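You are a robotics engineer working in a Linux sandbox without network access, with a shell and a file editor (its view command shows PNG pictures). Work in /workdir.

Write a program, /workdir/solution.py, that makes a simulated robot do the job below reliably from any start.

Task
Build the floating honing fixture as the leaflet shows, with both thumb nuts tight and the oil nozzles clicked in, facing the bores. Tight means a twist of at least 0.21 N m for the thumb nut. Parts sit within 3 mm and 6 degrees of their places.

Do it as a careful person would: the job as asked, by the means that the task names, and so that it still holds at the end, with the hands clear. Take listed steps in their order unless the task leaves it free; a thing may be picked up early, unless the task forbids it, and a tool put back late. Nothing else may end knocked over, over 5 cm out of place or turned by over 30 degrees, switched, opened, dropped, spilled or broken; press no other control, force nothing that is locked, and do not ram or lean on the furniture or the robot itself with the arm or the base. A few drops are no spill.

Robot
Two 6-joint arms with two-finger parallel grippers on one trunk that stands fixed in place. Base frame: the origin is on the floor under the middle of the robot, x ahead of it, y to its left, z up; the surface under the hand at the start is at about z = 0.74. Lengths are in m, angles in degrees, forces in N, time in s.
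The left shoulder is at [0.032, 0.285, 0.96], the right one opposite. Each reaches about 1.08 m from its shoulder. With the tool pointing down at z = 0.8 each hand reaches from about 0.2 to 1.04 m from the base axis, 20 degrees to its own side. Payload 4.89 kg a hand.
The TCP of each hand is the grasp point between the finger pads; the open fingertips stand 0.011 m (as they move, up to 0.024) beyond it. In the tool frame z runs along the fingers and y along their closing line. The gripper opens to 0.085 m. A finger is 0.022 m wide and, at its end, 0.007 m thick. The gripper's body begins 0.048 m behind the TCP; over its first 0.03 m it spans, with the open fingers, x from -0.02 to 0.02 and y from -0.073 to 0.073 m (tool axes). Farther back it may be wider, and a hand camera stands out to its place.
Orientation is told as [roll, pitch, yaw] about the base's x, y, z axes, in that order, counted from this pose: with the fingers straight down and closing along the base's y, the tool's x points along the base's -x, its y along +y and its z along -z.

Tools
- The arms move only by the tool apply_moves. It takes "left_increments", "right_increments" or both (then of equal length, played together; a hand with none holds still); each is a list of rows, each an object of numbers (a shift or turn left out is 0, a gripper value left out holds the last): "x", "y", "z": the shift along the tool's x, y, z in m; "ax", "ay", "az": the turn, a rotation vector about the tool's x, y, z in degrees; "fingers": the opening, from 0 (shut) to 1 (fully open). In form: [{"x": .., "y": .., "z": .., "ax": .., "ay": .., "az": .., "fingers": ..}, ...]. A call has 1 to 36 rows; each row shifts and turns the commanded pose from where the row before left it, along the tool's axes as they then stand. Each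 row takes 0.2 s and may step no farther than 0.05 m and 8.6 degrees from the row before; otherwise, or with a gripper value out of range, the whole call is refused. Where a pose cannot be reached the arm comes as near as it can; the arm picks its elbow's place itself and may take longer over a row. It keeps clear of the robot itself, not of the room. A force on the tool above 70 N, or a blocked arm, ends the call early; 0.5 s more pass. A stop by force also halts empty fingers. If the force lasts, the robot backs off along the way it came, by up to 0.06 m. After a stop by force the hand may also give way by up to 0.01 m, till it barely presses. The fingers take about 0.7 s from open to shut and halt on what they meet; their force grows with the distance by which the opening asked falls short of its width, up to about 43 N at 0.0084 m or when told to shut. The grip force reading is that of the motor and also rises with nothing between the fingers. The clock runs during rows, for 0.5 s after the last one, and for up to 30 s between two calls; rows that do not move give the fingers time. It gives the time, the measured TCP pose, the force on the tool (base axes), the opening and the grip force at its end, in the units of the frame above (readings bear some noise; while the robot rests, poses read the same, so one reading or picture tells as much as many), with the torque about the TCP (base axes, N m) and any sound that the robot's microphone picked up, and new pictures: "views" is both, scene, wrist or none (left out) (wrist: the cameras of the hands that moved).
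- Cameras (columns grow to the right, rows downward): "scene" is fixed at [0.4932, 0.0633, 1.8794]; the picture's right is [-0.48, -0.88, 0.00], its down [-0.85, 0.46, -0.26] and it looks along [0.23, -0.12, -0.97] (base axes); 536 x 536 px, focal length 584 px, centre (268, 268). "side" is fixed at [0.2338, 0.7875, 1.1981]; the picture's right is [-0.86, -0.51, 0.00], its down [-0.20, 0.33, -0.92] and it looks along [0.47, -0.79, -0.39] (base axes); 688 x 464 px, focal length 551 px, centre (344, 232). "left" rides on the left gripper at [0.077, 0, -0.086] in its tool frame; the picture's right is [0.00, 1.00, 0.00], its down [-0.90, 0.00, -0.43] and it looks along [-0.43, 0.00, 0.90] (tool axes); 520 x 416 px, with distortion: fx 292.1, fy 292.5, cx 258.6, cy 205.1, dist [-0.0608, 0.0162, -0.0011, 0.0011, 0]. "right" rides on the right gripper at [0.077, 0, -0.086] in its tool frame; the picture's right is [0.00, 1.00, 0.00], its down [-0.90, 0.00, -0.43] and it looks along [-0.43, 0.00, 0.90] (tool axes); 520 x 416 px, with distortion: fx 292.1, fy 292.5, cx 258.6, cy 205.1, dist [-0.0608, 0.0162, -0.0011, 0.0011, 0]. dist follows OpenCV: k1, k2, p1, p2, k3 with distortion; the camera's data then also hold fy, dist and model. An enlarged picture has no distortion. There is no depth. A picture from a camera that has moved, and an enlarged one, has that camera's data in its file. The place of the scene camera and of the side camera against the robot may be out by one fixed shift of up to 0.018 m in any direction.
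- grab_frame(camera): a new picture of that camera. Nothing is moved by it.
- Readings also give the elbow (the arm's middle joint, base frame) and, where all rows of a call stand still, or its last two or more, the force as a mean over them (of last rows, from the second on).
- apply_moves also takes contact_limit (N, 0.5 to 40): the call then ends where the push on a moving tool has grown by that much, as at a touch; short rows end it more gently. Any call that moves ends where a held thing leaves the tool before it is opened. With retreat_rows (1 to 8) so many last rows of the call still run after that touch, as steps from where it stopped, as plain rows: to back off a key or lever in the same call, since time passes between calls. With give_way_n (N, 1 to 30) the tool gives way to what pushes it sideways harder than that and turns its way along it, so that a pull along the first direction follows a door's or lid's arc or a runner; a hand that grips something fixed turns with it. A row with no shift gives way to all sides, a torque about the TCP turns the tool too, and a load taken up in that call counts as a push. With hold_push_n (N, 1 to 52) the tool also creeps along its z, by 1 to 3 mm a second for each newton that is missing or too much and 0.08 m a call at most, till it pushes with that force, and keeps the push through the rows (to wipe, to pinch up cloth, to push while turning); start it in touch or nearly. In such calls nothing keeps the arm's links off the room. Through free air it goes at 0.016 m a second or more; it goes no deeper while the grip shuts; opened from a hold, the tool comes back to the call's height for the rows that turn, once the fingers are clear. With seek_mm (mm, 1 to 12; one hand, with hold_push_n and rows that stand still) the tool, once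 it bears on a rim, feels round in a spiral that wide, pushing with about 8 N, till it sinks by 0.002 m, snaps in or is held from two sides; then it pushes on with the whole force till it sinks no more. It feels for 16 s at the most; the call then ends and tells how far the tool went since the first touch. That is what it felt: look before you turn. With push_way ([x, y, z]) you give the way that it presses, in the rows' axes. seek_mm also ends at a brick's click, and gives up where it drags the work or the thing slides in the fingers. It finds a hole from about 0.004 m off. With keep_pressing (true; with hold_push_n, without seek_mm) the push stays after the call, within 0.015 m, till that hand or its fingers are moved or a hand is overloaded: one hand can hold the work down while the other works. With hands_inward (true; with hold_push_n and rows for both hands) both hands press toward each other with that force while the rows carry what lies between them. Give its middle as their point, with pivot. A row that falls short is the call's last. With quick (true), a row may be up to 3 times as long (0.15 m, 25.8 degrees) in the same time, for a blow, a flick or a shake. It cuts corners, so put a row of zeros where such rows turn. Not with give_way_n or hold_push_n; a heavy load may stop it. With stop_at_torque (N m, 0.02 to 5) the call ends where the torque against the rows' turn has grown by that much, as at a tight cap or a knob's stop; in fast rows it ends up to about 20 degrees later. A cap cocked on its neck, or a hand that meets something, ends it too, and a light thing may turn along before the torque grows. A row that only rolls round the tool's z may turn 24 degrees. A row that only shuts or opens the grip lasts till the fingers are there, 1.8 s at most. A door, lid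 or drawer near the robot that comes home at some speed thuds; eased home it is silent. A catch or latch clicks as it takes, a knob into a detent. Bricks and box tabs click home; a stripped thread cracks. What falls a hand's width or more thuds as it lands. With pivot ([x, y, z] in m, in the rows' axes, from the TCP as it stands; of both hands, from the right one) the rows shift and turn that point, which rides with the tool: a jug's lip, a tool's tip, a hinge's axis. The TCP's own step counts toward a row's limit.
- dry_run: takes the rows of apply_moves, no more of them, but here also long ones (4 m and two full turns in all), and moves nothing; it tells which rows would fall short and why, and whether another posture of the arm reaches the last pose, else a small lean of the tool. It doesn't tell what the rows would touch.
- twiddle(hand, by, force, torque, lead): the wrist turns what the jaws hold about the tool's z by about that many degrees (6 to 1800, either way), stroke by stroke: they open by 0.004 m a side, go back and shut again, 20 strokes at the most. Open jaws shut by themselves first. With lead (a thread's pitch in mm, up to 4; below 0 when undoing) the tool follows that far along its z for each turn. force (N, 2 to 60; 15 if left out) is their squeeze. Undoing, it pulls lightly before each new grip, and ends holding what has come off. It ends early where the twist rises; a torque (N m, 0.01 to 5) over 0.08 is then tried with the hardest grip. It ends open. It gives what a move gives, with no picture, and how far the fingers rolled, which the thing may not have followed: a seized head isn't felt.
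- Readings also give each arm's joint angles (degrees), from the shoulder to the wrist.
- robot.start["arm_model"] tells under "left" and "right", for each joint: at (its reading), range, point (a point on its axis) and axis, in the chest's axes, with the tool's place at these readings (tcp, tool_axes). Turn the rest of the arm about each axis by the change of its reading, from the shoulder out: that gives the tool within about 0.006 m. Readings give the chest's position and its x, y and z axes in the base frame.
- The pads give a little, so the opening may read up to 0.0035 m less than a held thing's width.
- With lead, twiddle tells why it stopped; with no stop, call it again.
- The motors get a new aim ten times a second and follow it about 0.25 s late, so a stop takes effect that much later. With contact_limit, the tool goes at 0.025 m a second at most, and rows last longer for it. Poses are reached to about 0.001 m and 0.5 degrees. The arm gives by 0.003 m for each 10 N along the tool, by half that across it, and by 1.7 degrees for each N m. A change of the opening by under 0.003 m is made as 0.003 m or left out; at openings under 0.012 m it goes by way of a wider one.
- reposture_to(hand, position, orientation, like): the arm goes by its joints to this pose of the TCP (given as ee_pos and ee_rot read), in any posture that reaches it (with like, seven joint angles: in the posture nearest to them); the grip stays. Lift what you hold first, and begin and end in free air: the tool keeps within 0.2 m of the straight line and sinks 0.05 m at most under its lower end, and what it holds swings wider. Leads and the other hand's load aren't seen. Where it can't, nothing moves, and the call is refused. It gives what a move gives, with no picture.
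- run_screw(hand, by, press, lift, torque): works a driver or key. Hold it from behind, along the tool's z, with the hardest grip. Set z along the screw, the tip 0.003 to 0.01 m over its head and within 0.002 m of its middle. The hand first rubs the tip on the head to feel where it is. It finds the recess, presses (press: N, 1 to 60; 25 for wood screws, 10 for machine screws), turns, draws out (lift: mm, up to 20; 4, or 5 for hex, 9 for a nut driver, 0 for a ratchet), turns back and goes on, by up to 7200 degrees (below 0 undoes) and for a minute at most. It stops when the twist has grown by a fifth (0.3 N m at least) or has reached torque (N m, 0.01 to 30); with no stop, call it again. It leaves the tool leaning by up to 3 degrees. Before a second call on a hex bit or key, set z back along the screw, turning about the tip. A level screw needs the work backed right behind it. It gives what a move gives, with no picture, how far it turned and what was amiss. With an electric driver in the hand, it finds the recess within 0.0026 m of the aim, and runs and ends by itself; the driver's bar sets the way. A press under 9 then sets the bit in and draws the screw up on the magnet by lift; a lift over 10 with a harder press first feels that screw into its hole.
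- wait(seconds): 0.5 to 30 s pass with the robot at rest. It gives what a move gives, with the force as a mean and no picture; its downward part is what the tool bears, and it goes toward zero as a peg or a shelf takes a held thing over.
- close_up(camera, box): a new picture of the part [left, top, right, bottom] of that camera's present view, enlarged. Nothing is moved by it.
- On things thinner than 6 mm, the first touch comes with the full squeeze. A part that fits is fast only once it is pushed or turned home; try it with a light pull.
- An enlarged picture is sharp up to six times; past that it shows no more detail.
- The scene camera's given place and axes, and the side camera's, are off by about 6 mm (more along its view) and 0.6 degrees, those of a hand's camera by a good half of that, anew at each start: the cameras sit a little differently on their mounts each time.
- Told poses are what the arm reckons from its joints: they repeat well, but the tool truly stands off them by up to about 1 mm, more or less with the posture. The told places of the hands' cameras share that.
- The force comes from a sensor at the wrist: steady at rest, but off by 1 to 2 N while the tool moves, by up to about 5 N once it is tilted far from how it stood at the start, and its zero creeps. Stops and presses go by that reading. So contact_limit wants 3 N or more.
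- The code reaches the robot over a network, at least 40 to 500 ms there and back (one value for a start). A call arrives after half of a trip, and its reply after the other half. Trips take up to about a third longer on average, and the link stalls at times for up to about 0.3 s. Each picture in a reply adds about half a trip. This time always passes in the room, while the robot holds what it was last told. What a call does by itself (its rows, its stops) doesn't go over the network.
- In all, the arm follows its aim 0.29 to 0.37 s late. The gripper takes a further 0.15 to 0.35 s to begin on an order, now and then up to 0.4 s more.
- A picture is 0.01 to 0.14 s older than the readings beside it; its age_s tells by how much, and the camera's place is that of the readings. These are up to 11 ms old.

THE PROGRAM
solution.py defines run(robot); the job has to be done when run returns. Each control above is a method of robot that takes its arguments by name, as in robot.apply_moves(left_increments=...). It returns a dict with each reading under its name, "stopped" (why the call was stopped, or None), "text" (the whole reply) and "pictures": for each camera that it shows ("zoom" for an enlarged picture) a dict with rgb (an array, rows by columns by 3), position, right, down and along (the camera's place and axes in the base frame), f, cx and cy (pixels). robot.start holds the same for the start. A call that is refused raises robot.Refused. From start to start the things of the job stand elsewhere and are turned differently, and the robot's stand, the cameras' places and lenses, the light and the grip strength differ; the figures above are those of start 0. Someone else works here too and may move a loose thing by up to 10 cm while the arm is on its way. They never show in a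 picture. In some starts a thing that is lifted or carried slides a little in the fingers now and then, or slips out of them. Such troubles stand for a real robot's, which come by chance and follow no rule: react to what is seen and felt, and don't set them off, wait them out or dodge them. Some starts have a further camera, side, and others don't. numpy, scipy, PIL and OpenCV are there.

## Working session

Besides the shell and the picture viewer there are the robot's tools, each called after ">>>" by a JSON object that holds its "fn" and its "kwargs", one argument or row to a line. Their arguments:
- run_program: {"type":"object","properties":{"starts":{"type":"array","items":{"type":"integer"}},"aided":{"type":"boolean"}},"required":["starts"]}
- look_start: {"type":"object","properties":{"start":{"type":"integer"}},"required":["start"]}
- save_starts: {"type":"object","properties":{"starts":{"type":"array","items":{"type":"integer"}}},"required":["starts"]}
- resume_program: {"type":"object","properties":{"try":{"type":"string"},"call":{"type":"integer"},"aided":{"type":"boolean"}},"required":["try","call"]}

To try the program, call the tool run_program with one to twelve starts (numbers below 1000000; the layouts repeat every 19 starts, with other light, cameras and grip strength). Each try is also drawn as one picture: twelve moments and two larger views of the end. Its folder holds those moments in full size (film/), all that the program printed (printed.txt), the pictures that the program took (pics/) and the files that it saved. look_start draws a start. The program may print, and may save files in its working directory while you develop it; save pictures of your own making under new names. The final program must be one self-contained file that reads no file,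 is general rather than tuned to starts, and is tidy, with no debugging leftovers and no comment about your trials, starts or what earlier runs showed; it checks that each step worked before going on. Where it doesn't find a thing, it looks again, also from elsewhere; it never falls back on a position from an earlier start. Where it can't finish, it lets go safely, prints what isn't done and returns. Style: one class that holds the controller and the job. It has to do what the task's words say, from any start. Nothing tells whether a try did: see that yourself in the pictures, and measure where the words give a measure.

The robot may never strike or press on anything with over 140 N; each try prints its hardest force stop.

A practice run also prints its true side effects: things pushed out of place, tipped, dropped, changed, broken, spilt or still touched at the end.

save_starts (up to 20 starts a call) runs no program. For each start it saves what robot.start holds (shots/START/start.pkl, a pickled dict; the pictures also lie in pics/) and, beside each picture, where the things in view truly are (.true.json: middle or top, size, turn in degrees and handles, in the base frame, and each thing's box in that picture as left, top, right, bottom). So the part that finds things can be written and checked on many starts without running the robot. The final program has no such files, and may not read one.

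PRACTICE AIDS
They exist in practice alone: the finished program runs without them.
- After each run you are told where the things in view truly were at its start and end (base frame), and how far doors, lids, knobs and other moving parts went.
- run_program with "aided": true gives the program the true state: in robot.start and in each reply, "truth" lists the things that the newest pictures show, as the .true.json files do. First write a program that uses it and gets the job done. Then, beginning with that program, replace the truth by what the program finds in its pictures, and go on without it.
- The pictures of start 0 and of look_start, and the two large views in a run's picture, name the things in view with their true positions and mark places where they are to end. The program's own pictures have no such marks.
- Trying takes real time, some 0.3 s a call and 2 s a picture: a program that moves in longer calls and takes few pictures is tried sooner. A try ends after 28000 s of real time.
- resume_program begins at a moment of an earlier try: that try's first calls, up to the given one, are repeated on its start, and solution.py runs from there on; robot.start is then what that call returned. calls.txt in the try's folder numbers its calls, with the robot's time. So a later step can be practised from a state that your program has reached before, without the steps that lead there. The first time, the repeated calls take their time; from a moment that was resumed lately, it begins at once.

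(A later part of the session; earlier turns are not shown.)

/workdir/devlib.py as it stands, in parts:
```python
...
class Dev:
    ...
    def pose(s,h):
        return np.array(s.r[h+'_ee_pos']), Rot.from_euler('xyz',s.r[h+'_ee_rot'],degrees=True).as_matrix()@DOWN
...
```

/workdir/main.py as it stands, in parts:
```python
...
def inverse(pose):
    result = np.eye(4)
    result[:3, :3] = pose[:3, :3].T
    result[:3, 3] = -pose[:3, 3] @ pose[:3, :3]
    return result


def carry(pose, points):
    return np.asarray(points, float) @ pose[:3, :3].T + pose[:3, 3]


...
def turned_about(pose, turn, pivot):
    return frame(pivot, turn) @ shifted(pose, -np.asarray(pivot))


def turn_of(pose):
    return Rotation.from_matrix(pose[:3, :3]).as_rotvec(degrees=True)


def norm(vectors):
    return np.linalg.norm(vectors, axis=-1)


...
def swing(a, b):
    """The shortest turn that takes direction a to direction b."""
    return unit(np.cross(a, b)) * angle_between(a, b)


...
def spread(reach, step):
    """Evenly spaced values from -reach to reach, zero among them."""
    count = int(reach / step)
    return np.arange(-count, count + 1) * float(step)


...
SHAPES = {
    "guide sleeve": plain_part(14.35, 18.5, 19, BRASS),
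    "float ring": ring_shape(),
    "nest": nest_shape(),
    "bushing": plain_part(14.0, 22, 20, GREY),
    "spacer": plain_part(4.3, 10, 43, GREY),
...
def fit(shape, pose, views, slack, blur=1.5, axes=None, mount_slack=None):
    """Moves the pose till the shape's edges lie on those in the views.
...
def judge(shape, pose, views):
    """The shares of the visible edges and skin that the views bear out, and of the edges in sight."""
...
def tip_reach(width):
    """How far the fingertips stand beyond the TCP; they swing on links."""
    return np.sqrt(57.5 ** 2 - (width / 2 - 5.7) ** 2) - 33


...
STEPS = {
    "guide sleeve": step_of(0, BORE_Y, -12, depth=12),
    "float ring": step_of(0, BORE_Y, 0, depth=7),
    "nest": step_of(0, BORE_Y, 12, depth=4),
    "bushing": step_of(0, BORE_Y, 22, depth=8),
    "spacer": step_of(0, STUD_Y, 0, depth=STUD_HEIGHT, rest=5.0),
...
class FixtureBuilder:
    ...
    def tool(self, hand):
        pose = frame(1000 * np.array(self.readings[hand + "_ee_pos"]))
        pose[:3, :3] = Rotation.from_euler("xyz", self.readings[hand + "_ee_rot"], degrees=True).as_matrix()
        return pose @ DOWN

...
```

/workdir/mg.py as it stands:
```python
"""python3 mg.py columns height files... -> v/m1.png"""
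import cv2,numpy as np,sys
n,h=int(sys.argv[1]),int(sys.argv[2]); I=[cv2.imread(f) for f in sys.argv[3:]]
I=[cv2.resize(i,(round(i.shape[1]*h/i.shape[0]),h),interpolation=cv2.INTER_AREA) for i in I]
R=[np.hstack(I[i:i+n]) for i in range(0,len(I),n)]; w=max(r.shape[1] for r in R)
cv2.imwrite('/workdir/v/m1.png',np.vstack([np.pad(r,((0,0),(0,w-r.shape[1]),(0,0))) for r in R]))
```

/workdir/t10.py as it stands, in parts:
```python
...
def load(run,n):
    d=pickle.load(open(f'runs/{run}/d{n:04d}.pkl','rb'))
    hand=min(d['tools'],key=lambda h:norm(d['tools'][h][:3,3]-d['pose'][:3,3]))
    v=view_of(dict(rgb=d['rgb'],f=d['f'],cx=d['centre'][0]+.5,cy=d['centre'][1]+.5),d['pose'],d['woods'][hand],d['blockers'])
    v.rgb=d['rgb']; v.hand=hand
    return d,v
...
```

View /workdir/v/m1.png

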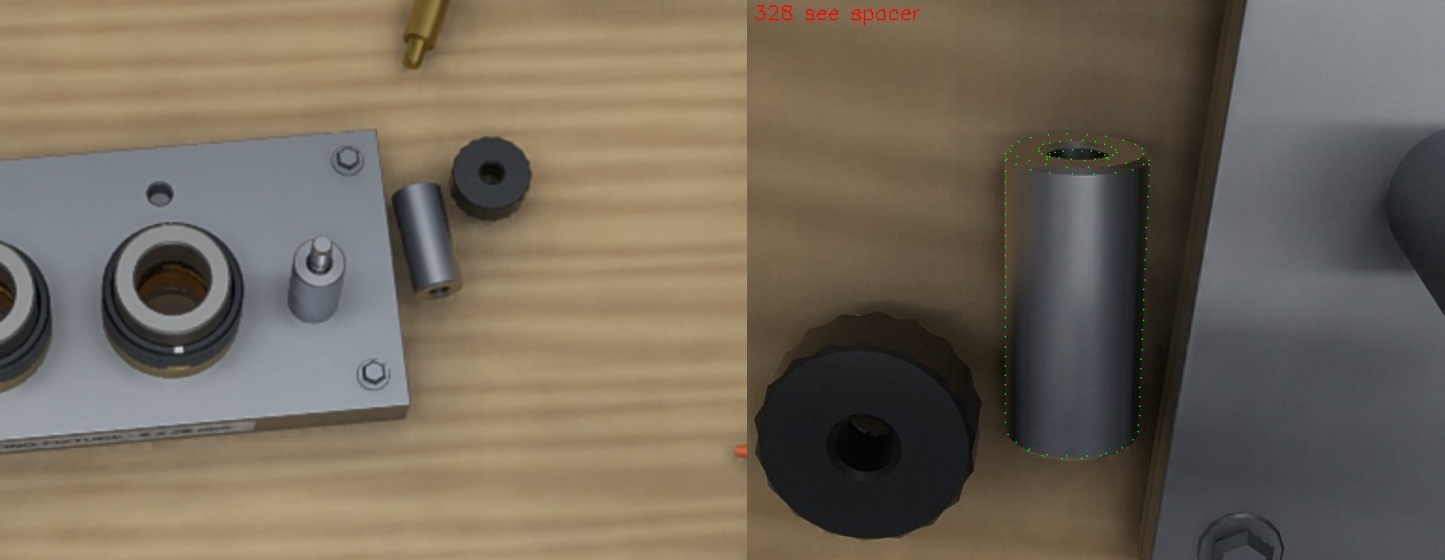

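```bash
cd /workdir && for s in 97 99 112; do echo == $s; grep -B5 -A6 "has missed" runs/016_start$s/log.txt | cut -c1-200; done; cat runs/016_start103/printed.txt | tail -20; ls runs/016_start103/film
```

```text
== 97
[82 181s] SEAT left guide sleeve [ 0.5 -0.7  0.7] tilt0.5 yaw-0.0 sup=0.96 col=0.96 sig=0.79 mer=0.94
[82 181s] CHECKPOINT 82
[84 185s] inspect left bridge [770.7 404.1 750.4] tilt4.0 yaw164.4 moved [ 1.9  2.8 -8.9] sup=0.92 col=0.99 sig=0.96 mer=0.91
[84 185s] GRASP left bridge (0, 0, 0) cost 0.4 open 62
[89 197s] closed 62.0 of 48.0 F [0.0, 0.1, 0.5] 0.1
[89 197s] !!! the left hand has missed the bridge
[102 209s] survey [('bridge', 740, 322, 753, 1.0, 0.92), ('float ring', 809, 477, 748, 1.0, 0.83)] lack {}
[102 209s] CHECKPOINT 102
[104 221s] inspect left float ring [809.  474.3 739.4] tilt0.0 yaw119.4 moved [ 0.1 -2.9 -0.6] sup=0.63 col=0.95 sig=0.98 mer=0.61
[106 225s] inspect left float ring [808.8 474.3 739.4] tilt0.0 yaw119.2 moved [-0.2 -0.   0. ] sup=0.57 col=0.95 sig=0.98 mer=0.55
[106 225s] GRASP left float ring (0, 2, 45, 0) cost 0.4 open 68.0
[110 235s] closed 54.0 of 54.0 F [-0.5, -0.2, -0.1] 41.3
== 99
[176 363s] SEAT left nest [ 1.5 -0.5  0.2] tilt0.1 yaw0.2 sup=0.84 col=0.99 sig=0.96 mer=0.83
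[176 363s] CHECKPOINT 176
[179 367s] inspect left nest [920.  213.3 739.9] tilt0.0 yaw100.9 moved [-0.6 -1.3 -0.4] sup=0.79 col=0.99 sig=0.96 mer=0.78
[179 367s] GRASP left nest (0, 3, 45, 0) cost 1.9 open 63.0
[185 380s] closed 63.4 of 54.0 F [0.1, 0.8, -0.9] 0.0
[185 380s] !!! the left hand has missed the nest
[198 393s] survey [('nest', 919, 115, 749, 1.0, 0.9)] lack {}
[198 393s] CHECKPOINT 198
[201 408s] NEST [(array([ 0.9, -0.9,  0.4]), 0.82), (array([-2. ,  0.2,  0. ]), 0.38), (array([4.1, 0.2, 0. ]), 0.36)] sup=0.82 col=0.99 sig=0.96 mer=0.82
[203 413s] inspect left nest [918.6 114.  739.9] tilt0.0 yaw100.1 moved [-0.7 -1.5 -0.1] sup=0.76 col=0.99 sig=0.96 mer=0.75
[205 416s] inspect left nest [918.6 113.8 739.9] tilt0.0 yaw100.0 moved [ 0.  -0.1  0. ] sup=0.79 col=0.98 sig=0.95 mer=0.78
[205 416s] GRASP left nest (-20, 3, 60, 0) cost 2.8 open 68.0
== 112
[102 225s] SEAT right guide sleeve [ 0.9 -0.2  0.7] tilt0.6 yaw0.0 sup=0.96 col=0.96 sig=0.77 mer=0.93
[102 225s] CHECKPOINT 102
[106 239s] inspect left guide sleeve [1057.5  339.5  739.1] tilt0.0 yaw0.0 moved [-0.7  0.4 -0.2] sup=0.92 col=0.96 sig=1.00 mer=0.90
[106 239s] GRASP left guide sleeve (30, 13.3, 0, 0) cost 8.0 open 51.0
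[111 250s] closed 50.8 of 37.0 F [-0.4, -0.3, 0.7] 0.0
[111 250s] !!! the left hand has missed the guide sleeve
[123 260s] survey [('guide sleeve', 976, 331, 749, 1.0, 0.89)] lack {}
[123 260s] CHECKPOINT 123
[125 273s] inspect left guide sleeve [976.6 331.2 739.1] tilt0.0 yaw0.0 moved [ 0.8  0.2 -0.5] sup=0.90 col=0.96 sig=0.99 mer=0.87
[125 273s] GRASP left guide sleeve (-10, 3, 0, 0) cost 2.6 open 51.0
[130 284s] closed 36.7 of 37.0 F [-0.2, 0.5, -0.1] 50.3
[136 297s] ASIDE guide sleeve [610.7 159.7 739.1] tilt0.0 yaw0.0
Mishap: dropped on purpose: guide sleeve.
Mishap: dropped on purpose: guide sleeve.
Mishap: dropped on purpose: float ring.
Mishap: dropped on purpose: float ring.
Mishap: dropped on purpose: nest.
Mishap: dropped on purpose: spacer.
Mishap: dropped on purpose: bridge.
The fixture is built.
00_0s.png
01_62s.png
02_99s.png
03_170s.png
04_244s.png
05_387s.png
06_537s.png
07_785s.png
08_922s.png
09_1174s.png
10_1430s.png
11_1723s.png
```

View /workdir/runs/016_start103/film.png

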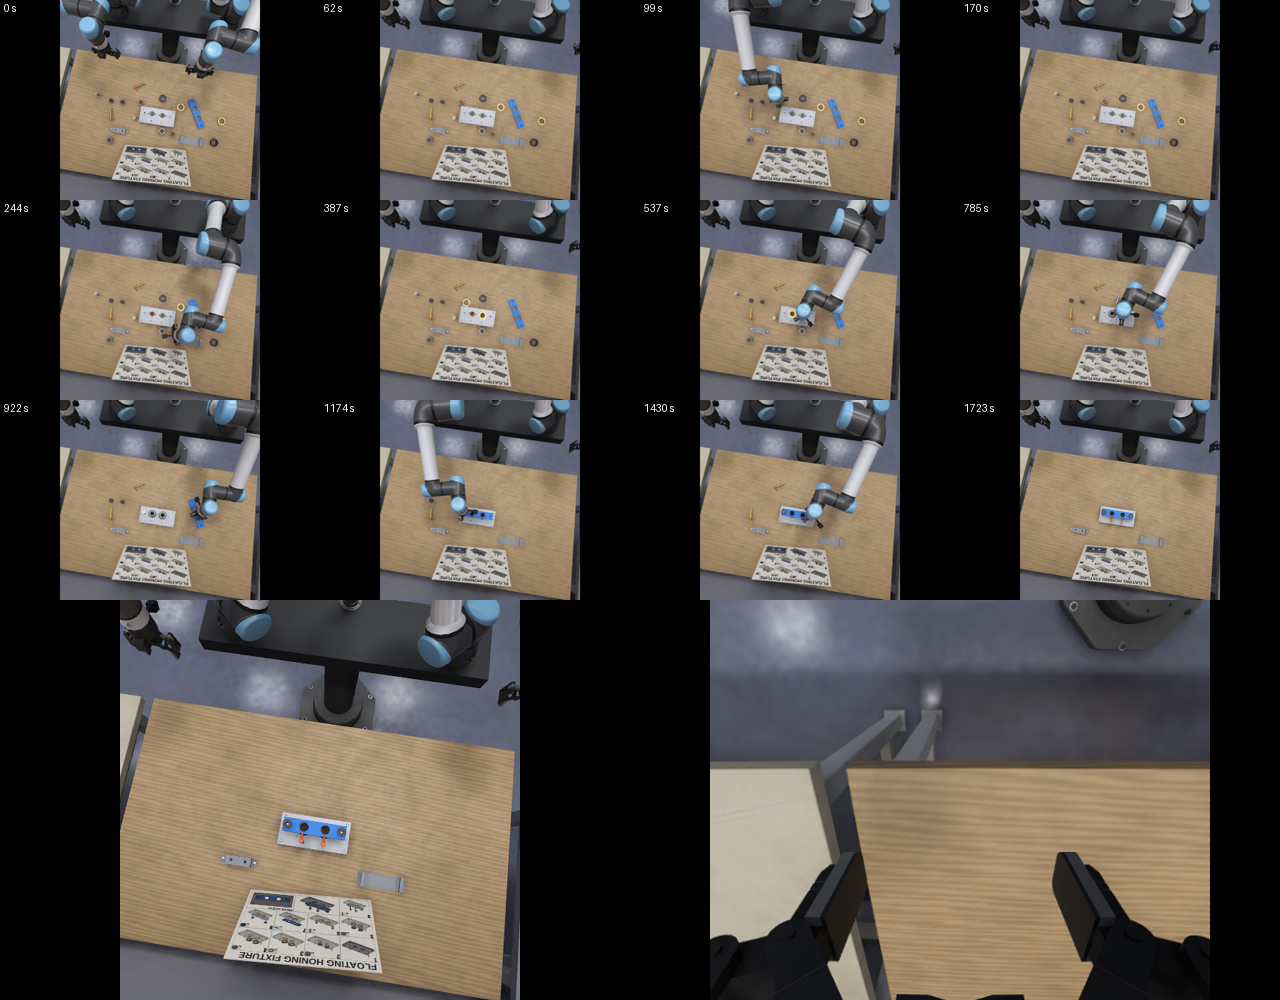

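```bash
cd /workdir && cat ed.py t10.py dv.py build.sh && python3 - <<'E'
from t10 import *
import glob
for f in sorted(glob.glob('runs/01[3-6]*/d*_seat_nozzle.jpg')):
    run=f.split('/')[1]; n=int(f.split('/')[2][1:5])
    print(run,n)
E
```

```text
import re
V='/workdir/src/3_vision.py'; P='/workdir/src/4_planning.py'; S='/workdir/src/2_shapes.py'; J='/workdir/src/5_job.py'; Gm='/workdir/src/1_geometry.py'
def sub(path,a,b,n=1):
    s=open(path).read(); assert s.count(a)>=1,(path,a); assert n==0 or s.count(a)==n,(path,a,s.count(a)); open(path,'w').write(s.replace(a,b))
def redef(path,name,text):
    """replaces a function or method"""
    s=open(path).read(); m=re.search(r'^( *)def '+name+r'\(',s,re.M); assert m,name
    ind=m.group(1); e=re.compile(r'\n\n+(?= {0,%d}\S)'%len(ind)).search(s,m.start())
    open(path,'w').write(s[:m.start()]+text.strip('\n')+(s[e.start():] if e else '\n'))
from dv import *
def load(run,n):
    d=pickle.load(open(f'runs/{run}/d{n:04d}.pkl','rb'))
    hand=min(d['tools'],key=lambda h:norm(d['tools'][h][:3,3]-d['pose'][:3,3]))
    v=view_of(dict(rgb=d['rgb'],f=d['f'],cx=d['centre'][0]+.5,cy=d['centre'][1]+.5),d['pose'],d['woods'][hand],d['blockers'])
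    v.rgb=d['rgb']; v.hand=hand
    return d,v
if __name__=='__main__':
    ims=[]
    for n in (291,312,62,403):
        d,v=load('009_start14',n); kind,pose=d['items'][0]; sh=SHAPES[kind]
        print(n,kind,judge(sh,pose,[v]))
        if kind=='nozzle':
            f=fit(sh,levelled(kind,pose,d['table']),[v],[3,3,.05,.05,.05,3],3.0,np.eye(4)); print(show(f))
            ims.append(draw(v.rgb,v,[(sh,f.pose)]))
        else:
            for z in (-6,-4,-2,0,2,4):
                p=frame((*pose[:2,3],(760 if kind=='spacer' else 748)+z))
                ray=pose[:3,3]-v.pose[:3,3]; p[:2,3]+=ray[:2]*(p[2,3]-pose[2,3])/ray[2]
                f=fit(sh,p,[v],[2,2,.05,.5,.5,3],2.0); print('  ',z,show(f))
                if z==0: ims.append(draw(v.rgb,v,[(sh,f.pose)]))
    cv2.imwrite('v/m1.png',np.vstack([np.hstack(ims[:2]),np.hstack(ims[2:])]))
from main import *
import pickle,time
from mont import mont
np.set_printoptions(precision=2,suppress=True,linewidth=200)
def draw(rgb,view,items,scale=1):
    im=cv2.resize(rgb[:,:,::-1].copy(),None,fx=scale,fy=scale,interpolation=cv2.INTER_CUBIC)
    for shape,pose in items:
        P,T=visible_edges(shape,pose,view)
        if len(P):
            for u in (project(view,carry(pose,P))+.5)*scale-.5:
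                cv2.circle(im,(int(round(u[0])),int(round(u[1]))),0 if scale<2 else 1,(0,255,0),-1)
    return im
def show(r): return f"{r.pose[:3,3]} tilt {angle_between(r.pose[:3,2],Z):.1f} yaw {heading(r.pose[:3,0]):.1f} sup {r.support:.2f} col {r.colour:.2f} sight {r.sight:.2f}"
#!/bin/bash
cd /workdir; cat src/[0-9]*.py > main.py; cp main.py solution.py
for f in "$@"; do cat $f >> solution.py; done
014_start58 460
014_start58 553
014_start60 423
014_start60 461
014_start63 467
014_start68 425
014_start68 523
015_start63 476
016_start102 623
016_start103 608
016_start103 643
016_start112 499
016_start112 547
016_start97 538
016_start97 584
016_start99 570
```

```bash
cd /workdir && cat > t24.py <<'E'
from t10 import *
import glob
def plumbed(pose,view):
    start=turned_about(pose,swing(pose[:3,2],Z),carry(pose,88*Z))
    return fit(SHAPES['nozzle'],start,[view],[2,2,2,.05,.05,2],1.0)
for f in sorted(glob.glob('runs/01[3-6]*/d*_seat_nozzle.jpg')+glob.glob('runs/016*/d*_see_nozzle.jpg')):
    run=f.split('/')[1]; n=int(f.split('/')[2][1:5])
    d,v=load(run,n); kind,pose=d['items'][0]
    if pose[2,2]<.9: continue
    cks=sorted(int(g.split('ck')[-1][:-4]) for g in glob.glob(f'runs/{run}/ck*.pkl')); ck=pickle.load(open(f'runs/{run}/ck{max(c for c in cks if c<=n)}.pkl','rb'))
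    seat=min((ck['plate_poses'][v.hand]@p for p in STEPS['nozzle'].places),key=lambda s:norm(s[:3,3]-pose[:3,3]))
    head=carry(inverse(seat)@pose,92*Z)-92*Z
    g=fit(SHAPES['nozzle'],seat,[v],[2,2,1.5,.05,.05,1],2.0); h=plumbed(pose,v)
    print(run,n,d['tag'],'head',head,'| plumb from seat',carry(inverse(seat),g.pose[:3,3]),'%.2f'%g.merit,'| plumbed',carry(inverse(seat),h.pose[:3,3]),'%.2f'%h.merit)
E
python3 t24.py
```

```text
014_start58 460 seat nozzle head [-1.61 -0.03 -0.71] | plumb from seat [-1.43  0.11 -0.3 ] 0.67 | plumbed [-1.61  0.12 -0.7 ] 0.67
014_start58 553 seat nozzle head [-2.7  -0.37 -0.37] | plumb from seat [-2.41 -0.35  0.07] 0.73 | plumbed [-2.57 -0.36 -0.24] 0.72
014_start60 423 seat nozzle head [-3.2   0.08 -0.48] | plumb from seat [-2.8   0.09  0.16] 0.72 | plumbed [-2.94  0.09 -0.12] 0.72
014_start60 461 seat nozzle head [-2.52 -0.08  0.38] | plumb from seat [-2.92  0.   -0.  ] 0.74 | plumbed [-3.    0.   -0.08] 0.74
014_start63 467 seat nozzle head [-3.6   0.59 -0.14] | plumb from seat [-4.16  0.26 -0.67] 0.71 | plumbed [-4.68  0.25 -1.37] 0.71
014_start68 425 seat nozzle head [-1.01  0.39 -0.78] | plumb from seat [-1.25  0.32 -1.06] 0.61 | plumbed [-1.38  0.33 -1.33] 0.61
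014_start68 523 seat nozzle head [-3.84  0.03  0.05] | plumb from seat [-3.75 -0.01  0.18] 0.70 | plumbed [-3.94 -0.01 -0.15] 0.70
015_start63 476 seat nozzle head [-1.84  0.31 -1.19] | plumb from seat [-2.1   0.14 -1.48] 0.81 | plumbed [-2.51  0.1  -2.05] 0.82
016_start102 612 see nozzle head [1.18 0.37 4.64] | plumb from seat [-1.01  0.12  2.23] 0.77 | plumbed [-0.58  0.11  3.12] 0.78
016_start102 623 seat nozzle head [-0.8   0.21 -0.57] | plumb from seat [-0.68  0.04 -0.15] 0.76 | plumbed [-0.75  0.03 -0.27] 0.76
016_start102 637 see nozzle head [0.94 0.33 1.41] | plumb from seat [-1.03  0.34 -0.89] 0.72 | plumbed [-0.87  0.34 -0.6 ] 0.71
016_start103 608 seat nozzle head [-0.73  0.29 -0.86] | plumb from seat [-0.82  0.18 -0.99] 0.81 | plumbed [-0.95  0.19 -1.27] 0.80
016_start103 643 seat nozzle head [-0.16 -0.45  0.24] | plumb from seat [-0.49 -0.38 -0.18] 0.82 | plumbed [-0.46 -0.39 -0.11] 0.82
016_start112 487 see nozzle head [0.57 0.58 5.83] | plumb from seat [-1.74  0.47  2.58] 0.66 | plumbed [-1.1   0.47  3.93] 0.66
016_start112 499 seat nozzle head [-1.36 -0.02 -0.21] | plumb from seat [-1.81  0.06 -0.92] 0.73 | plumbed [-1.93  0.05 -1.21] 0.72
016_start112 547 seat nozzle head [-0.91 -0.02 -0.38] | plumb from seat [-1.17  0.02 -0.68] 0.85 | plumbed [-1.34  0.03 -0.92] 0.85
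016_start97 538 seat nozzle head [-2.08  0.1  -0.82] | plumb from seat [-1.78  0.12 -0.36] 0.80 | plumbed [-2.    0.12 -0.8 ] 0.80
016_start97 573 see nozzle head [1.69 0.03 5.51] | plumb from seat [-0.87 -0.02  2.  ] 0.76 | plumbed [-0.33 -0.02  3.16] 0.77
016_start97 584 seat nozzle head [-0.02  0.1  -0.09] | plumb from seat [-0.68  0.09 -1.01] 0.79 | plumbed [-0.75  0.09 -1.18] 0.79
016_start99 561 see nozzle head [-1.27  0.1   2.46] | plumb from seat [-1.81 -0.05  1.54] 0.74 | plumbed [-1.6  -0.06  2.  ] 0.74
016_start99 570 seat nozzle head [-2.38  0.66 -0.37] | plumb from seat [-2.11  0.36  0.47] 0.66 | plumbed [-2.22  0.36  0.28] 0.66
016_start99 584 see nozzle head [-2.09  0.78 -0.31] | plumb from seat [-2.68  0.42 -0.26] 0.69 | plumbed [-2.86  0.42 -0.56] 0.69
```

```bash
cd /workdir && grep -A22 "does not sit right" runs/016_start99/log.txt | cut -c1-420 | head -18; sed -n 583,612p runs/016_start99/calls.txt | cut -c1-200; python3 mg.py 4 400 runs/016_start99/d0592*.jpg runs/016_start99/d0599*.jpg runs/016_start99/d0606*.jpg runs/016_start102/d0646*.jpg runs/016_start102/d0653*.jpg runs/016_start102/d0659*.jpg runs/016_start102/d0601*.jpg runs/016_start99/d0549*.jpg
```

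```text
[570 1536s] !!! the nozzle does not sit right
[582 1546s] survey [] lack {}
[582 1546s] CHECKPOINT 582
[584 1558s] inspect left nozzle [873.8 136.8 750.1] tilt7.6 yaw-179.5 moved [9.1 0.4 0.8] sup=0.70 col=0.98 sig=0.78 mer=0.69
[584 1558s] GRASP left nozzle (0, 180, 0) cost 0.2 open 30
[588 1567s] closed 15.8 of 16.0 F [-0.3, 1.2, 0.2] 45.8
[589 1569s]   ~ apply_moves {} [0.8615, 0.1359, 0.8674] F [-0.2, 1.4, -1.8] T [-0.19, -0.08, -0.03] op 0.0158 heard: pop | stops so far: 1, the hardest at 70 N
[592 1571s] hold nozzle shift [-9.7  0.7 -1.4] [-0.7 -7.1 -0. ] sup=0.79 col=0.70 sig=0.80 mer=0.62
[593 1571s] plate [ 0.   0.2 -0. ][ 0.  0. -0.] sup=0.88 col=0.98 sig=0.41 mer=0.87
[599 1582s] hold nozzle shift [-0.2 -0.5  0.1] [ 0.1 -0.  -0.1] sup=0.77 col=0.98 sig=0.75 mer=0.76
[600 1582s] plate [ 0.2  0.  -0. ][-0.  0. -0.] sup=0.88 col=0.97 sig=0.39 mer=0.86
[606 1592s] hold nozzle shift [ 0.7 -0.   0.3] [-0.1  0.5  0. ] sup=0.77 col=0.98 sig=0.75 mer=0.76
[607 1592s] plate [ 0.2  0.1 -0. ][-0.  0.  0.] sup=0.86 col=0.98 sig=0.40 mer=0.85
[612 1602s] !!! the nozzle does not go in
[612 1602s] !!! clear there is no free spot on the table
[612 1602s] !!! clear there is no free spot on the table
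[612 1602s] !!! clear there is no free spot on the table
[612 1602s] !!! clear there is no free spot on the table
583 1558.3 s apply_moves
584 1558.7 s close_up
585 1561.3 s apply_moves
586 1562.7 s apply_moves
587 1565.5 s apply_moves
588 1567.3 s apply_moves
589 1568.7 s apply_moves
590 1569.9 s apply_moves
591 1571.3 s apply_moves
592 1571.8 s close_up
593 1572.8 s close_up
594 1575.2 s apply_moves
595 1576.5 s apply_moves
596 1577.7 s apply_moves
597 1579.9 s apply_moves
598 1581.6 s apply_moves
599 1582.1 s close_up
600 1583.1 s close_up
601 1585.8 s apply_moves
602 1587.0 s apply_moves
603 1588.3 s apply_moves
604 1590.5 s apply_moves
605 1592.1 s apply_moves
606 1592.5 s close_up
607 1593.4 s close_up
608 1596.0 s apply_moves
609 1597.1 s apply_moves
610 1598.3 s apply_moves
611 1600.5 s apply_moves
612 1602.1 s apply_moves
```

View /workdir/v/m1.png

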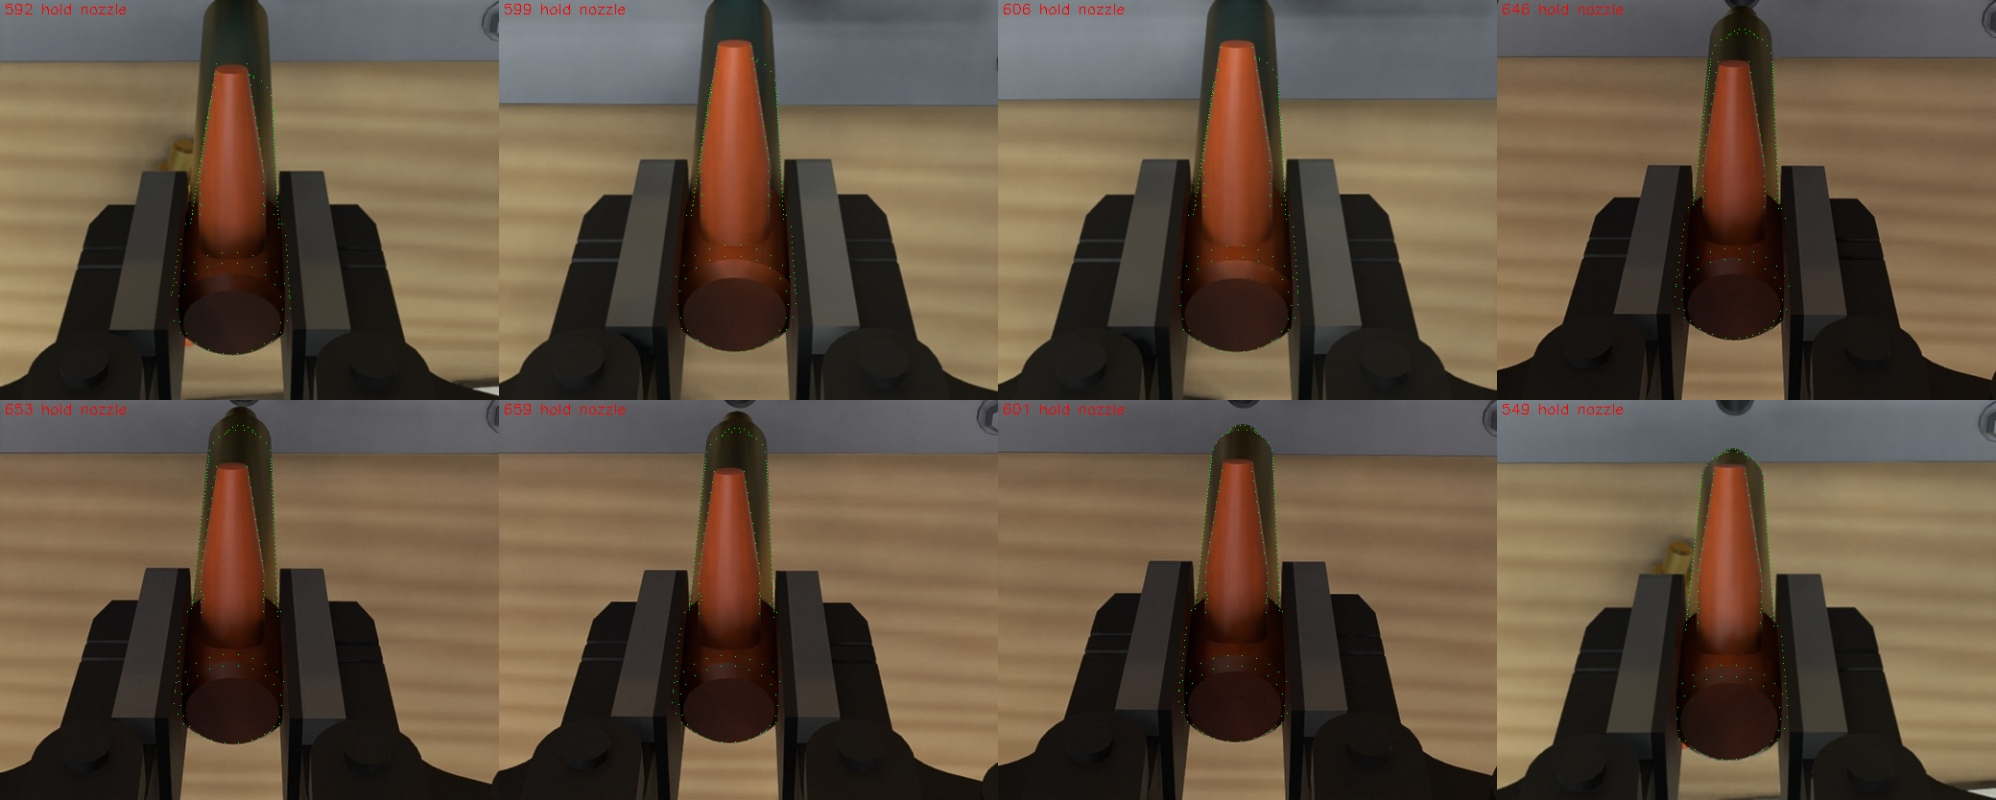

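```bash
cd /workdir && cat > t25.py <<'E'
from t10 import *
import glob
shape=SHAPES['nozzle']
for f in sorted(glob.glob('runs/01[4-6]*/d*_hold_nozzle.jpg')):
    run=f.split('/')[1]; n=int(f.split('/')[2][1:5])
    d,v=load(run,n); kind,pose=d['items'][0]; tool=d['tools'][v.hand]
    g=inverse(tool)@pose
    if g[2,2]>-.85 or norm(g[:3,3])>110: continue
    pads=carry(tool,(tip_reach(16)-5)*Z); t=time.time()
    F=[fit(shape,turned_about(pose,turn*tool[:3,1],pads),[v],[1.5,1,1.5,3,1.5,2],1.0,tool) for turn in spread(15,3)]
    T=[turn_of(inverse(tool)@x.pose@inverse(g))[1] for x in F]
    sc=[x.support+.1*x.colour for x in F]; b=int(np.argmax(sc))
    print(run,n,'now %.2f'%judge(shape,pose,[v])['support'],'best turn %.1f sup %.2f'%(T[b],F[b].support),'foot',carry(inverse(tool),F[b].pose[:3,3])-g[:3,3],' '.join('%.0f:%.2f'%(a,x.support) for a,x in zip(T,F)),'%.1fs'%(time.time()-t))
E
python3 t25.py
```

```text
014_start58 394 now 0.64 best turn -17.1 sup 0.74 foot [-27.38  -1.86   3.11] -17:0.74 -12:0.59 -9:0.55 -5:0.65 -1:0.69 1:0.69 1:0.68 7:0.67 9:0.67 13:0.65 17:0.61 0.4s
014_start58 450 now 0.81 best turn 0.3 sup 0.83 foot [-0.32  0.06  0.96] -14:0.60 -7:0.76 -7:0.77 -6:0.76 -5:0.77 0:0.83 0:0.83 5:0.59 6:0.60 12:0.55 13:0.54 0.4s
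014_start58 485 now 0.72 best turn 0.2 sup 0.75 foot [ 0.38 -0.02 -1.36] -16:0.72 -10:0.57 -7:0.58 -3:0.59 -0:0.74 -0:0.74 0:0.75 4:0.71 7:0.67 10:0.59 14:0.55 0.4s
014_start58 539 now 0.81 best turn 0.4 sup 0.85 foot [-0.39  0.03  1.26] -12:0.64 -9:0.76 -8:0.76 -7:0.76 -2:0.75 0:0.85 0:0.85 5:0.64 6:0.61 12:0.55 14:0.54 0.4s
014_start60 411 now 0.83 best turn 0.3 sup 0.86 foot [-0.25 -0.06  0.87] -15:0.71 -9:0.73 -8:0.79 -7:0.79 -2:0.78 0:0.86 0:0.85 4:0.71 4:0.71 12:0.56 13:0.64 0.4s
014_start60 448 now 0.85 best turn 0.2 sup 0.87 foot [-0.15 -0.04  0.59] -14:0.72 -8:0.78 -7:0.78 -7:0.79 -2:0.81 0:0.86 0:0.87 4:0.67 4:0.66 11:0.59 13:0.62 0.4s
014_start63 456 now 0.87 best turn 0.1 sup 0.87 foot [-0.12  0.01  0.32] -13:0.76 -10:0.78 -8:0.71 -6:0.73 -1:0.84 0:0.87 0:0.87 4:0.76 10:0.64 11:0.62 15:0.62 0.4s
014_start63 492 now 0.67 best turn 6.6 sup 0.71 foot [ 8.77  0.25 -1.81] -16:0.66 -11:0.66 -9:0.67 -5:0.68 -3:0.66 -0:0.67 4:0.69 7:0.71 9:0.71 14:0.72 17:0.67 0.4s
014_start63 548 now 0.70 best turn 13.2 sup 0.78 foot [16.74  0.7  -4.35] -15:0.72 -12:0.71 -8:0.68 -5:0.70 -3:0.72 0:0.71 4:0.70 7:0.74 10:0.76 13:0.78 16:0.75 0.4s
014_start63 625 now 0.66 best turn 11.3 sup 0.82 foot [13.05  0.37 -2.94] -15:0.73 -12:0.69 -8:0.71 -5:0.73 -3:0.70 -0:0.72 4:0.75 7:0.80 11:0.82 13:0.78 15:0.76 0.4s
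014_start63 680 now 0.69 best turn 11.4 sup 0.80 foot [11.26  0.24 -0.82] -14:0.69 -10:0.68 -9:0.68 -5:0.66 -2:0.67 1:0.71 4:0.74 8:0.78 11:0.80 14:0.74 17:0.75 0.4s
014_start63 723 now 0.62 best turn 9.0 sup 0.74 foot [10.92 -0.11 -1.91] -15:0.65 -12:0.72 -8:0.70 -6:0.67 -2:0.66 -0:0.65 4:0.69 7:0.73 9:0.74 12:0.68 17:0.70 0.4s
014_start63 791 now 0.66 best turn 14.1 sup 0.77 foot [15.68  0.65 -3.28] -14:0.72 -12:0.71 -8:0.69 -5:0.67 -3:0.69 -0:0.71 3:0.71 7:0.76 9:0.72 14:0.77 16:0.73 0.4s
014_start68 413 now 0.81 best turn 0.1 sup 0.82 foot [-0.03  0.    0.16] -12:0.69 -10:0.75 -9:0.77 -8:0.74 -5:0.70 0:0.82 0:0.82 6:0.59 6:0.58 11:0.53 13:0.51 0.4s
014_start68 509 now 0.78 best turn 1.5 sup 0.85 foot [ 0.27 -0.02  0.88] -14:0.70 -12:0.73 -6:0.71 -4:0.79 -2:0.84 1:0.85 2:0.85 6:0.65 7:0.67 11:0.69 14:0.68 0.4s
015_start63 456 now 0.85 best turn 0.2 sup 0.86 foot [-0.2   0.05  0.61] -14:0.75 -11:0.79 -8:0.69 -5:0.75 -1:0.82 0:0.86 0:0.86 4:0.73 9:0.58 12:0.59 15:0.58 0.9s
015_start63 502 now 0.71 best turn -1.4 sup 0.77 foot [-1.49  0.04  0.63] -14:0.65 -11:0.64 -9:0.61 -6:0.66 -1:0.77 0:0.74 5:0.71 8:0.68 12:0.62 14:0.60 16:0.56 0.9s
015_start63 603 now 0.64 best turn 11.6 sup 0.80 foot [17.05  1.33 -4.39] -16:0.80 -14:0.80 -9:0.70 -5:0.71 -3:0.66 1:0.69 3:0.66 6:0.71 11:0.76 12:0.80 14:0.76 0.9s
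015_start63 646 now 0.68 best turn -1.6 sup 0.72 foot [-1.23 -0.18 -0.74] -15:0.64 -12:0.64 -9:0.62 -5:0.68 -2:0.72 0:0.71 5:0.70 5:0.70 12:0.63 13:0.59 16:0.57 0.9s
016_start102 601 now 0.87 best turn 0.1 sup 0.86 foot [-0.11 -0.02  0.26] -13:0.74 -11:0.80 -10:0.79 -6:0.76 0:0.86 0:0.86 0:0.86 4:0.66 4:0.66 11:0.59 14:0.57 0.8s
016_start102 646 now 0.73 best turn 4.8 sup 0.87 foot [ 5.45 -0.25  1.18] -13:0.68 -11:0.70 -8:0.76 -6:0.76 -2:0.72 0:0.76 5:0.87 5:0.87 5:0.86 8:0.79 12:0.62 0.8s
016_start102 653 now 0.77 best turn 3.8 sup 0.87 foot [ 4.11 -0.01  1.26] -13:0.70 -11:0.71 -9:0.79 -7:0.81 -2:0.75 0:0.78 4:0.87 4:0.87 6:0.78 7:0.76 14:0.61 0.8s
016_start102 659 now 0.77 best turn 3.5 sup 0.87 foot [3.61 0.04 1.3 ] -13:0.72 -11:0.69 -9:0.74 -8:0.77 -2:0.75 4:0.87 4:0.87 4:0.86 6:0.76 7:0.74 14:0.59 0.8s
016_start103 596 now 0.87 best turn -0.2 sup 0.88 foot [ 0.28 -0.02 -0.68] -14:0.81 -12:0.81 -7:0.78 -6:0.83 -2:0.87 -0:0.88 -0:0.88 4:0.71 7:0.67 10:0.59 13:0.64 0.8s
016_start103 631 now 0.82 best turn 0.1 sup 0.84 foot [-0.14 -0.02  0.26] -14:0.76 -9:0.73 -8:0.77 -7:0.77 0:0.84 0:0.81 -0:0.83 4:0.65 6:0.60 11:0.58 12:0.59 1.0s
016_start112 465 now 0.86 best turn 0.3 sup 0.86 foot [-0.3   0.1   0.84] -12:0.71 -10:0.77 -8:0.77 -8:0.78 -3:0.79 0:0.86 0:0.86 6:0.59 6:0.59 12:0.55 13:0.55 0.8s
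016_start112 470 now 0.85 best turn 0.3 sup 0.88 foot [-0.35  0.07  0.92] -10:0.74 -8:0.77 -7:0.81 -7:0.79 -5:0.77 0:0.88 0:0.88 5:0.62 8:0.59 10:0.59 13:0.58 0.9s
016_start112 475 now 0.87 best turn 0.1 sup 0.87 foot [-0.13  0.03  0.42] -10:0.70 -8:0.79 -8:0.81 -7:0.80 -5:0.77 0:0.87 0:0.87 5:0.64 6:0.59 11:0.58 13:0.57 0.8s
016_start112 536 now 0.84 best turn 0.3 sup 0.86 foot [-0.3   0.03  0.92] -16:0.78 -9:0.69 -7:0.74 -5:0.74 0:0.86 0:0.86 0:0.86 3:0.76 4:0.69 11:0.58 13:0.56 0.9s
016_start97 527 now 0.88 best turn 0.0 sup 0.88 foot [-0.02 -0.    0.09] -12:0.75 -11:0.79 -9:0.80 -5:0.81 -3:0.84 0:0.88 0:0.88 5:0.63 5:0.62 11:0.63 13:0.63 0.8s
016_start97 563 now 0.87 best turn -0.0 sup 0.86 foot [ 0.01 -0.   -0.04] -13:0.76 -11:0.79 -6:0.78 -3:0.81 -4:0.81 -0:0.86 -0:0.85 4:0.64 5:0.60 11:0.60 13:0.62 0.9s
016_start99 549 now 0.85 best turn 0.3 sup 0.87 foot [-0.38 -0.04  0.91] -12:0.73 -10:0.78 -9:0.78 -4:0.77 -3:0.83 0:0.87 0:0.87 6:0.64 7:0.64 10:0.61 13:0.60 0.8s
016_start99 592 now 0.79 best turn 15.3 sup 0.86 foot [21.98 -1.33  0.41] -15:0.64 -12:0.67 -8:0.66 -2:0.75 -1:0.78 -0:0.79 0:0.79 6:0.72 10:0.72 12:0.82 15:0.86 0.8s
016_start99 599 now 0.77 best turn 11.6 sup 0.89 foot [17.01 -1.21  0.93] -14:0.62 -12:0.62 -10:0.67 -2:0.78 -2:0.78 0:0.79 1:0.78 2:0.66 11:0.89 12:0.89 12:0.89 0.8s
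016_start99 606 now 0.77 best turn 11.3 sup 0.90 foot [16.85 -1.21  0.52] -15:0.61 -14:0.61 -8:0.74 -2:0.78 -2:0.78 0:0.80 2:0.77 2:0.74 11:0.89 11:0.90 11:0.90 0.8s
```

```bash
cd /workdir && cat > t26.py <<'E'
from t10 import *
import glob
N=0
for f in sorted(glob.glob('runs/01[56]*/d*_hold_*.jpg')):
    run=f.split('/')[1]; n=int(f.split('/')[2][1:5])
    d,v=load(run,n); kind,pose=d['items'][0]; shape=SHAPES[kind]
    tool=min(d['tools'].values(),key=lambda t:norm(t[:3,3]-carry(pose,shape.middle)))
    g=inverse(tool)@pose
    width={'nozzle':15,'bridge':48}.get(kind) or 2*shape.radius
    pads=carry(tool,(tip_reach(width)-5)*Z); t=time.time(); roll=10 if kind=='nozzle' else 1.5
    turns=sorted(spread(15,3),key=abs)
    F=[fit(shape,turned_about(pose,turn*tool[:3,1],pads),[v],[1,1,.3 if not turn else 1.5,roll/3,1.5,2],1.0,tool) for turn in turns]
    T=[turn_of(inverse(tool)@x.pose@inverse(g))[1] for x in F]
    sc=[x.support+.1*x.colour+.05*(x is F[0]) for x in F]; b=int(np.argmax(sc)); N+=1
    if b or max(sc[1:])>sc[0]-.03 and abs(T[1+int(np.argmax(sc[1:]))])>2: print(run,n,kind,'now %.2f'%F[0].support,'best',b,'turn %.1f sup %.2f'%(T[b],F[b].support),' '.join('%.0f:%.2f'%(a,x.support) for a,x in zip(T,F)),'%.1fs'%(time.time()-t))
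print(N)
E
python3 t26.py
```

```text
015_start63 568 nozzle now 0.67 best 0 turn -0.0 sup 0.67 -0:0.67 -0:0.68 0:0.67 -1:0.68 1:0.67 -8:0.54 6:0.70 -10:0.52 10:0.49 -13:0.48 15:0.43 0.4s
015_start63 589 nozzle now 0.67 best 0 turn 0.0 sup 0.67 0:0.67 -0:0.68 0:0.68 -0:0.68 0:0.66 -8:0.52 6:0.69 -9:0.52 10:0.47 -13:0.43 14:0.43 0.4s
015_start63 603 nozzle now 0.69 best 9 turn -15.6 sup 0.80 1:0.69 -3:0.67 3:0.65 -5:0.70 6:0.70 -9:0.69 11:0.76 -13:0.76 12:0.79 -16:0.80 14:0.76 0.9s
016_start102 646 nozzle now 0.76 best 2 turn 4.8 sup 0.87 1:0.76 -2:0.72 5:0.87 -6:0.77 5:0.86 -8:0.75 5:0.82 -11:0.69 8:0.71 -13:0.67 13:0.60 0.8s
016_start102 653 nozzle now 0.79 best 2 turn 3.8 sup 0.87 1:0.79 -2:0.75 4:0.87 -6:0.78 4:0.86 -9:0.77 6:0.77 -11:0.70 8:0.71 -13:0.69 14:0.62 0.8s
016_start103 631 nozzle now 0.81 best 1 turn 0.1 sup 0.87 0:0.81 0:0.87 -0:0.82 -6:0.74 4:0.66 -8:0.76 7:0.60 -9:0.73 11:0.58 -14:0.76 12:0.60 0.9s
016_start99 592 nozzle now 0.79 best 10 turn 15.3 sup 0.86 -0:0.79 -1:0.77 0:0.79 -3:0.72 6:0.72 -9:0.66 9:0.74 -12:0.66 12:0.80 -15:0.64 15:0.86 0.9s
016_start99 599 nozzle now 0.78 best 8 turn 11.6 sup 0.89 -0:0.78 -2:0.78 1:0.77 -2:0.77 3:0.70 -10:0.66 11:0.86 -12:0.61 12:0.89 -14:0.62 12:0.88 0.9s
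016_start99 606 nozzle now 0.79 best 10 turn 11.3 sup 0.90 0:0.79 -1:0.77 2:0.77 -3:0.77 2:0.70 -7:0.75 11:0.88 -13:0.62 11:0.90 -15:0.63 11:0.90 0.9s
127
```

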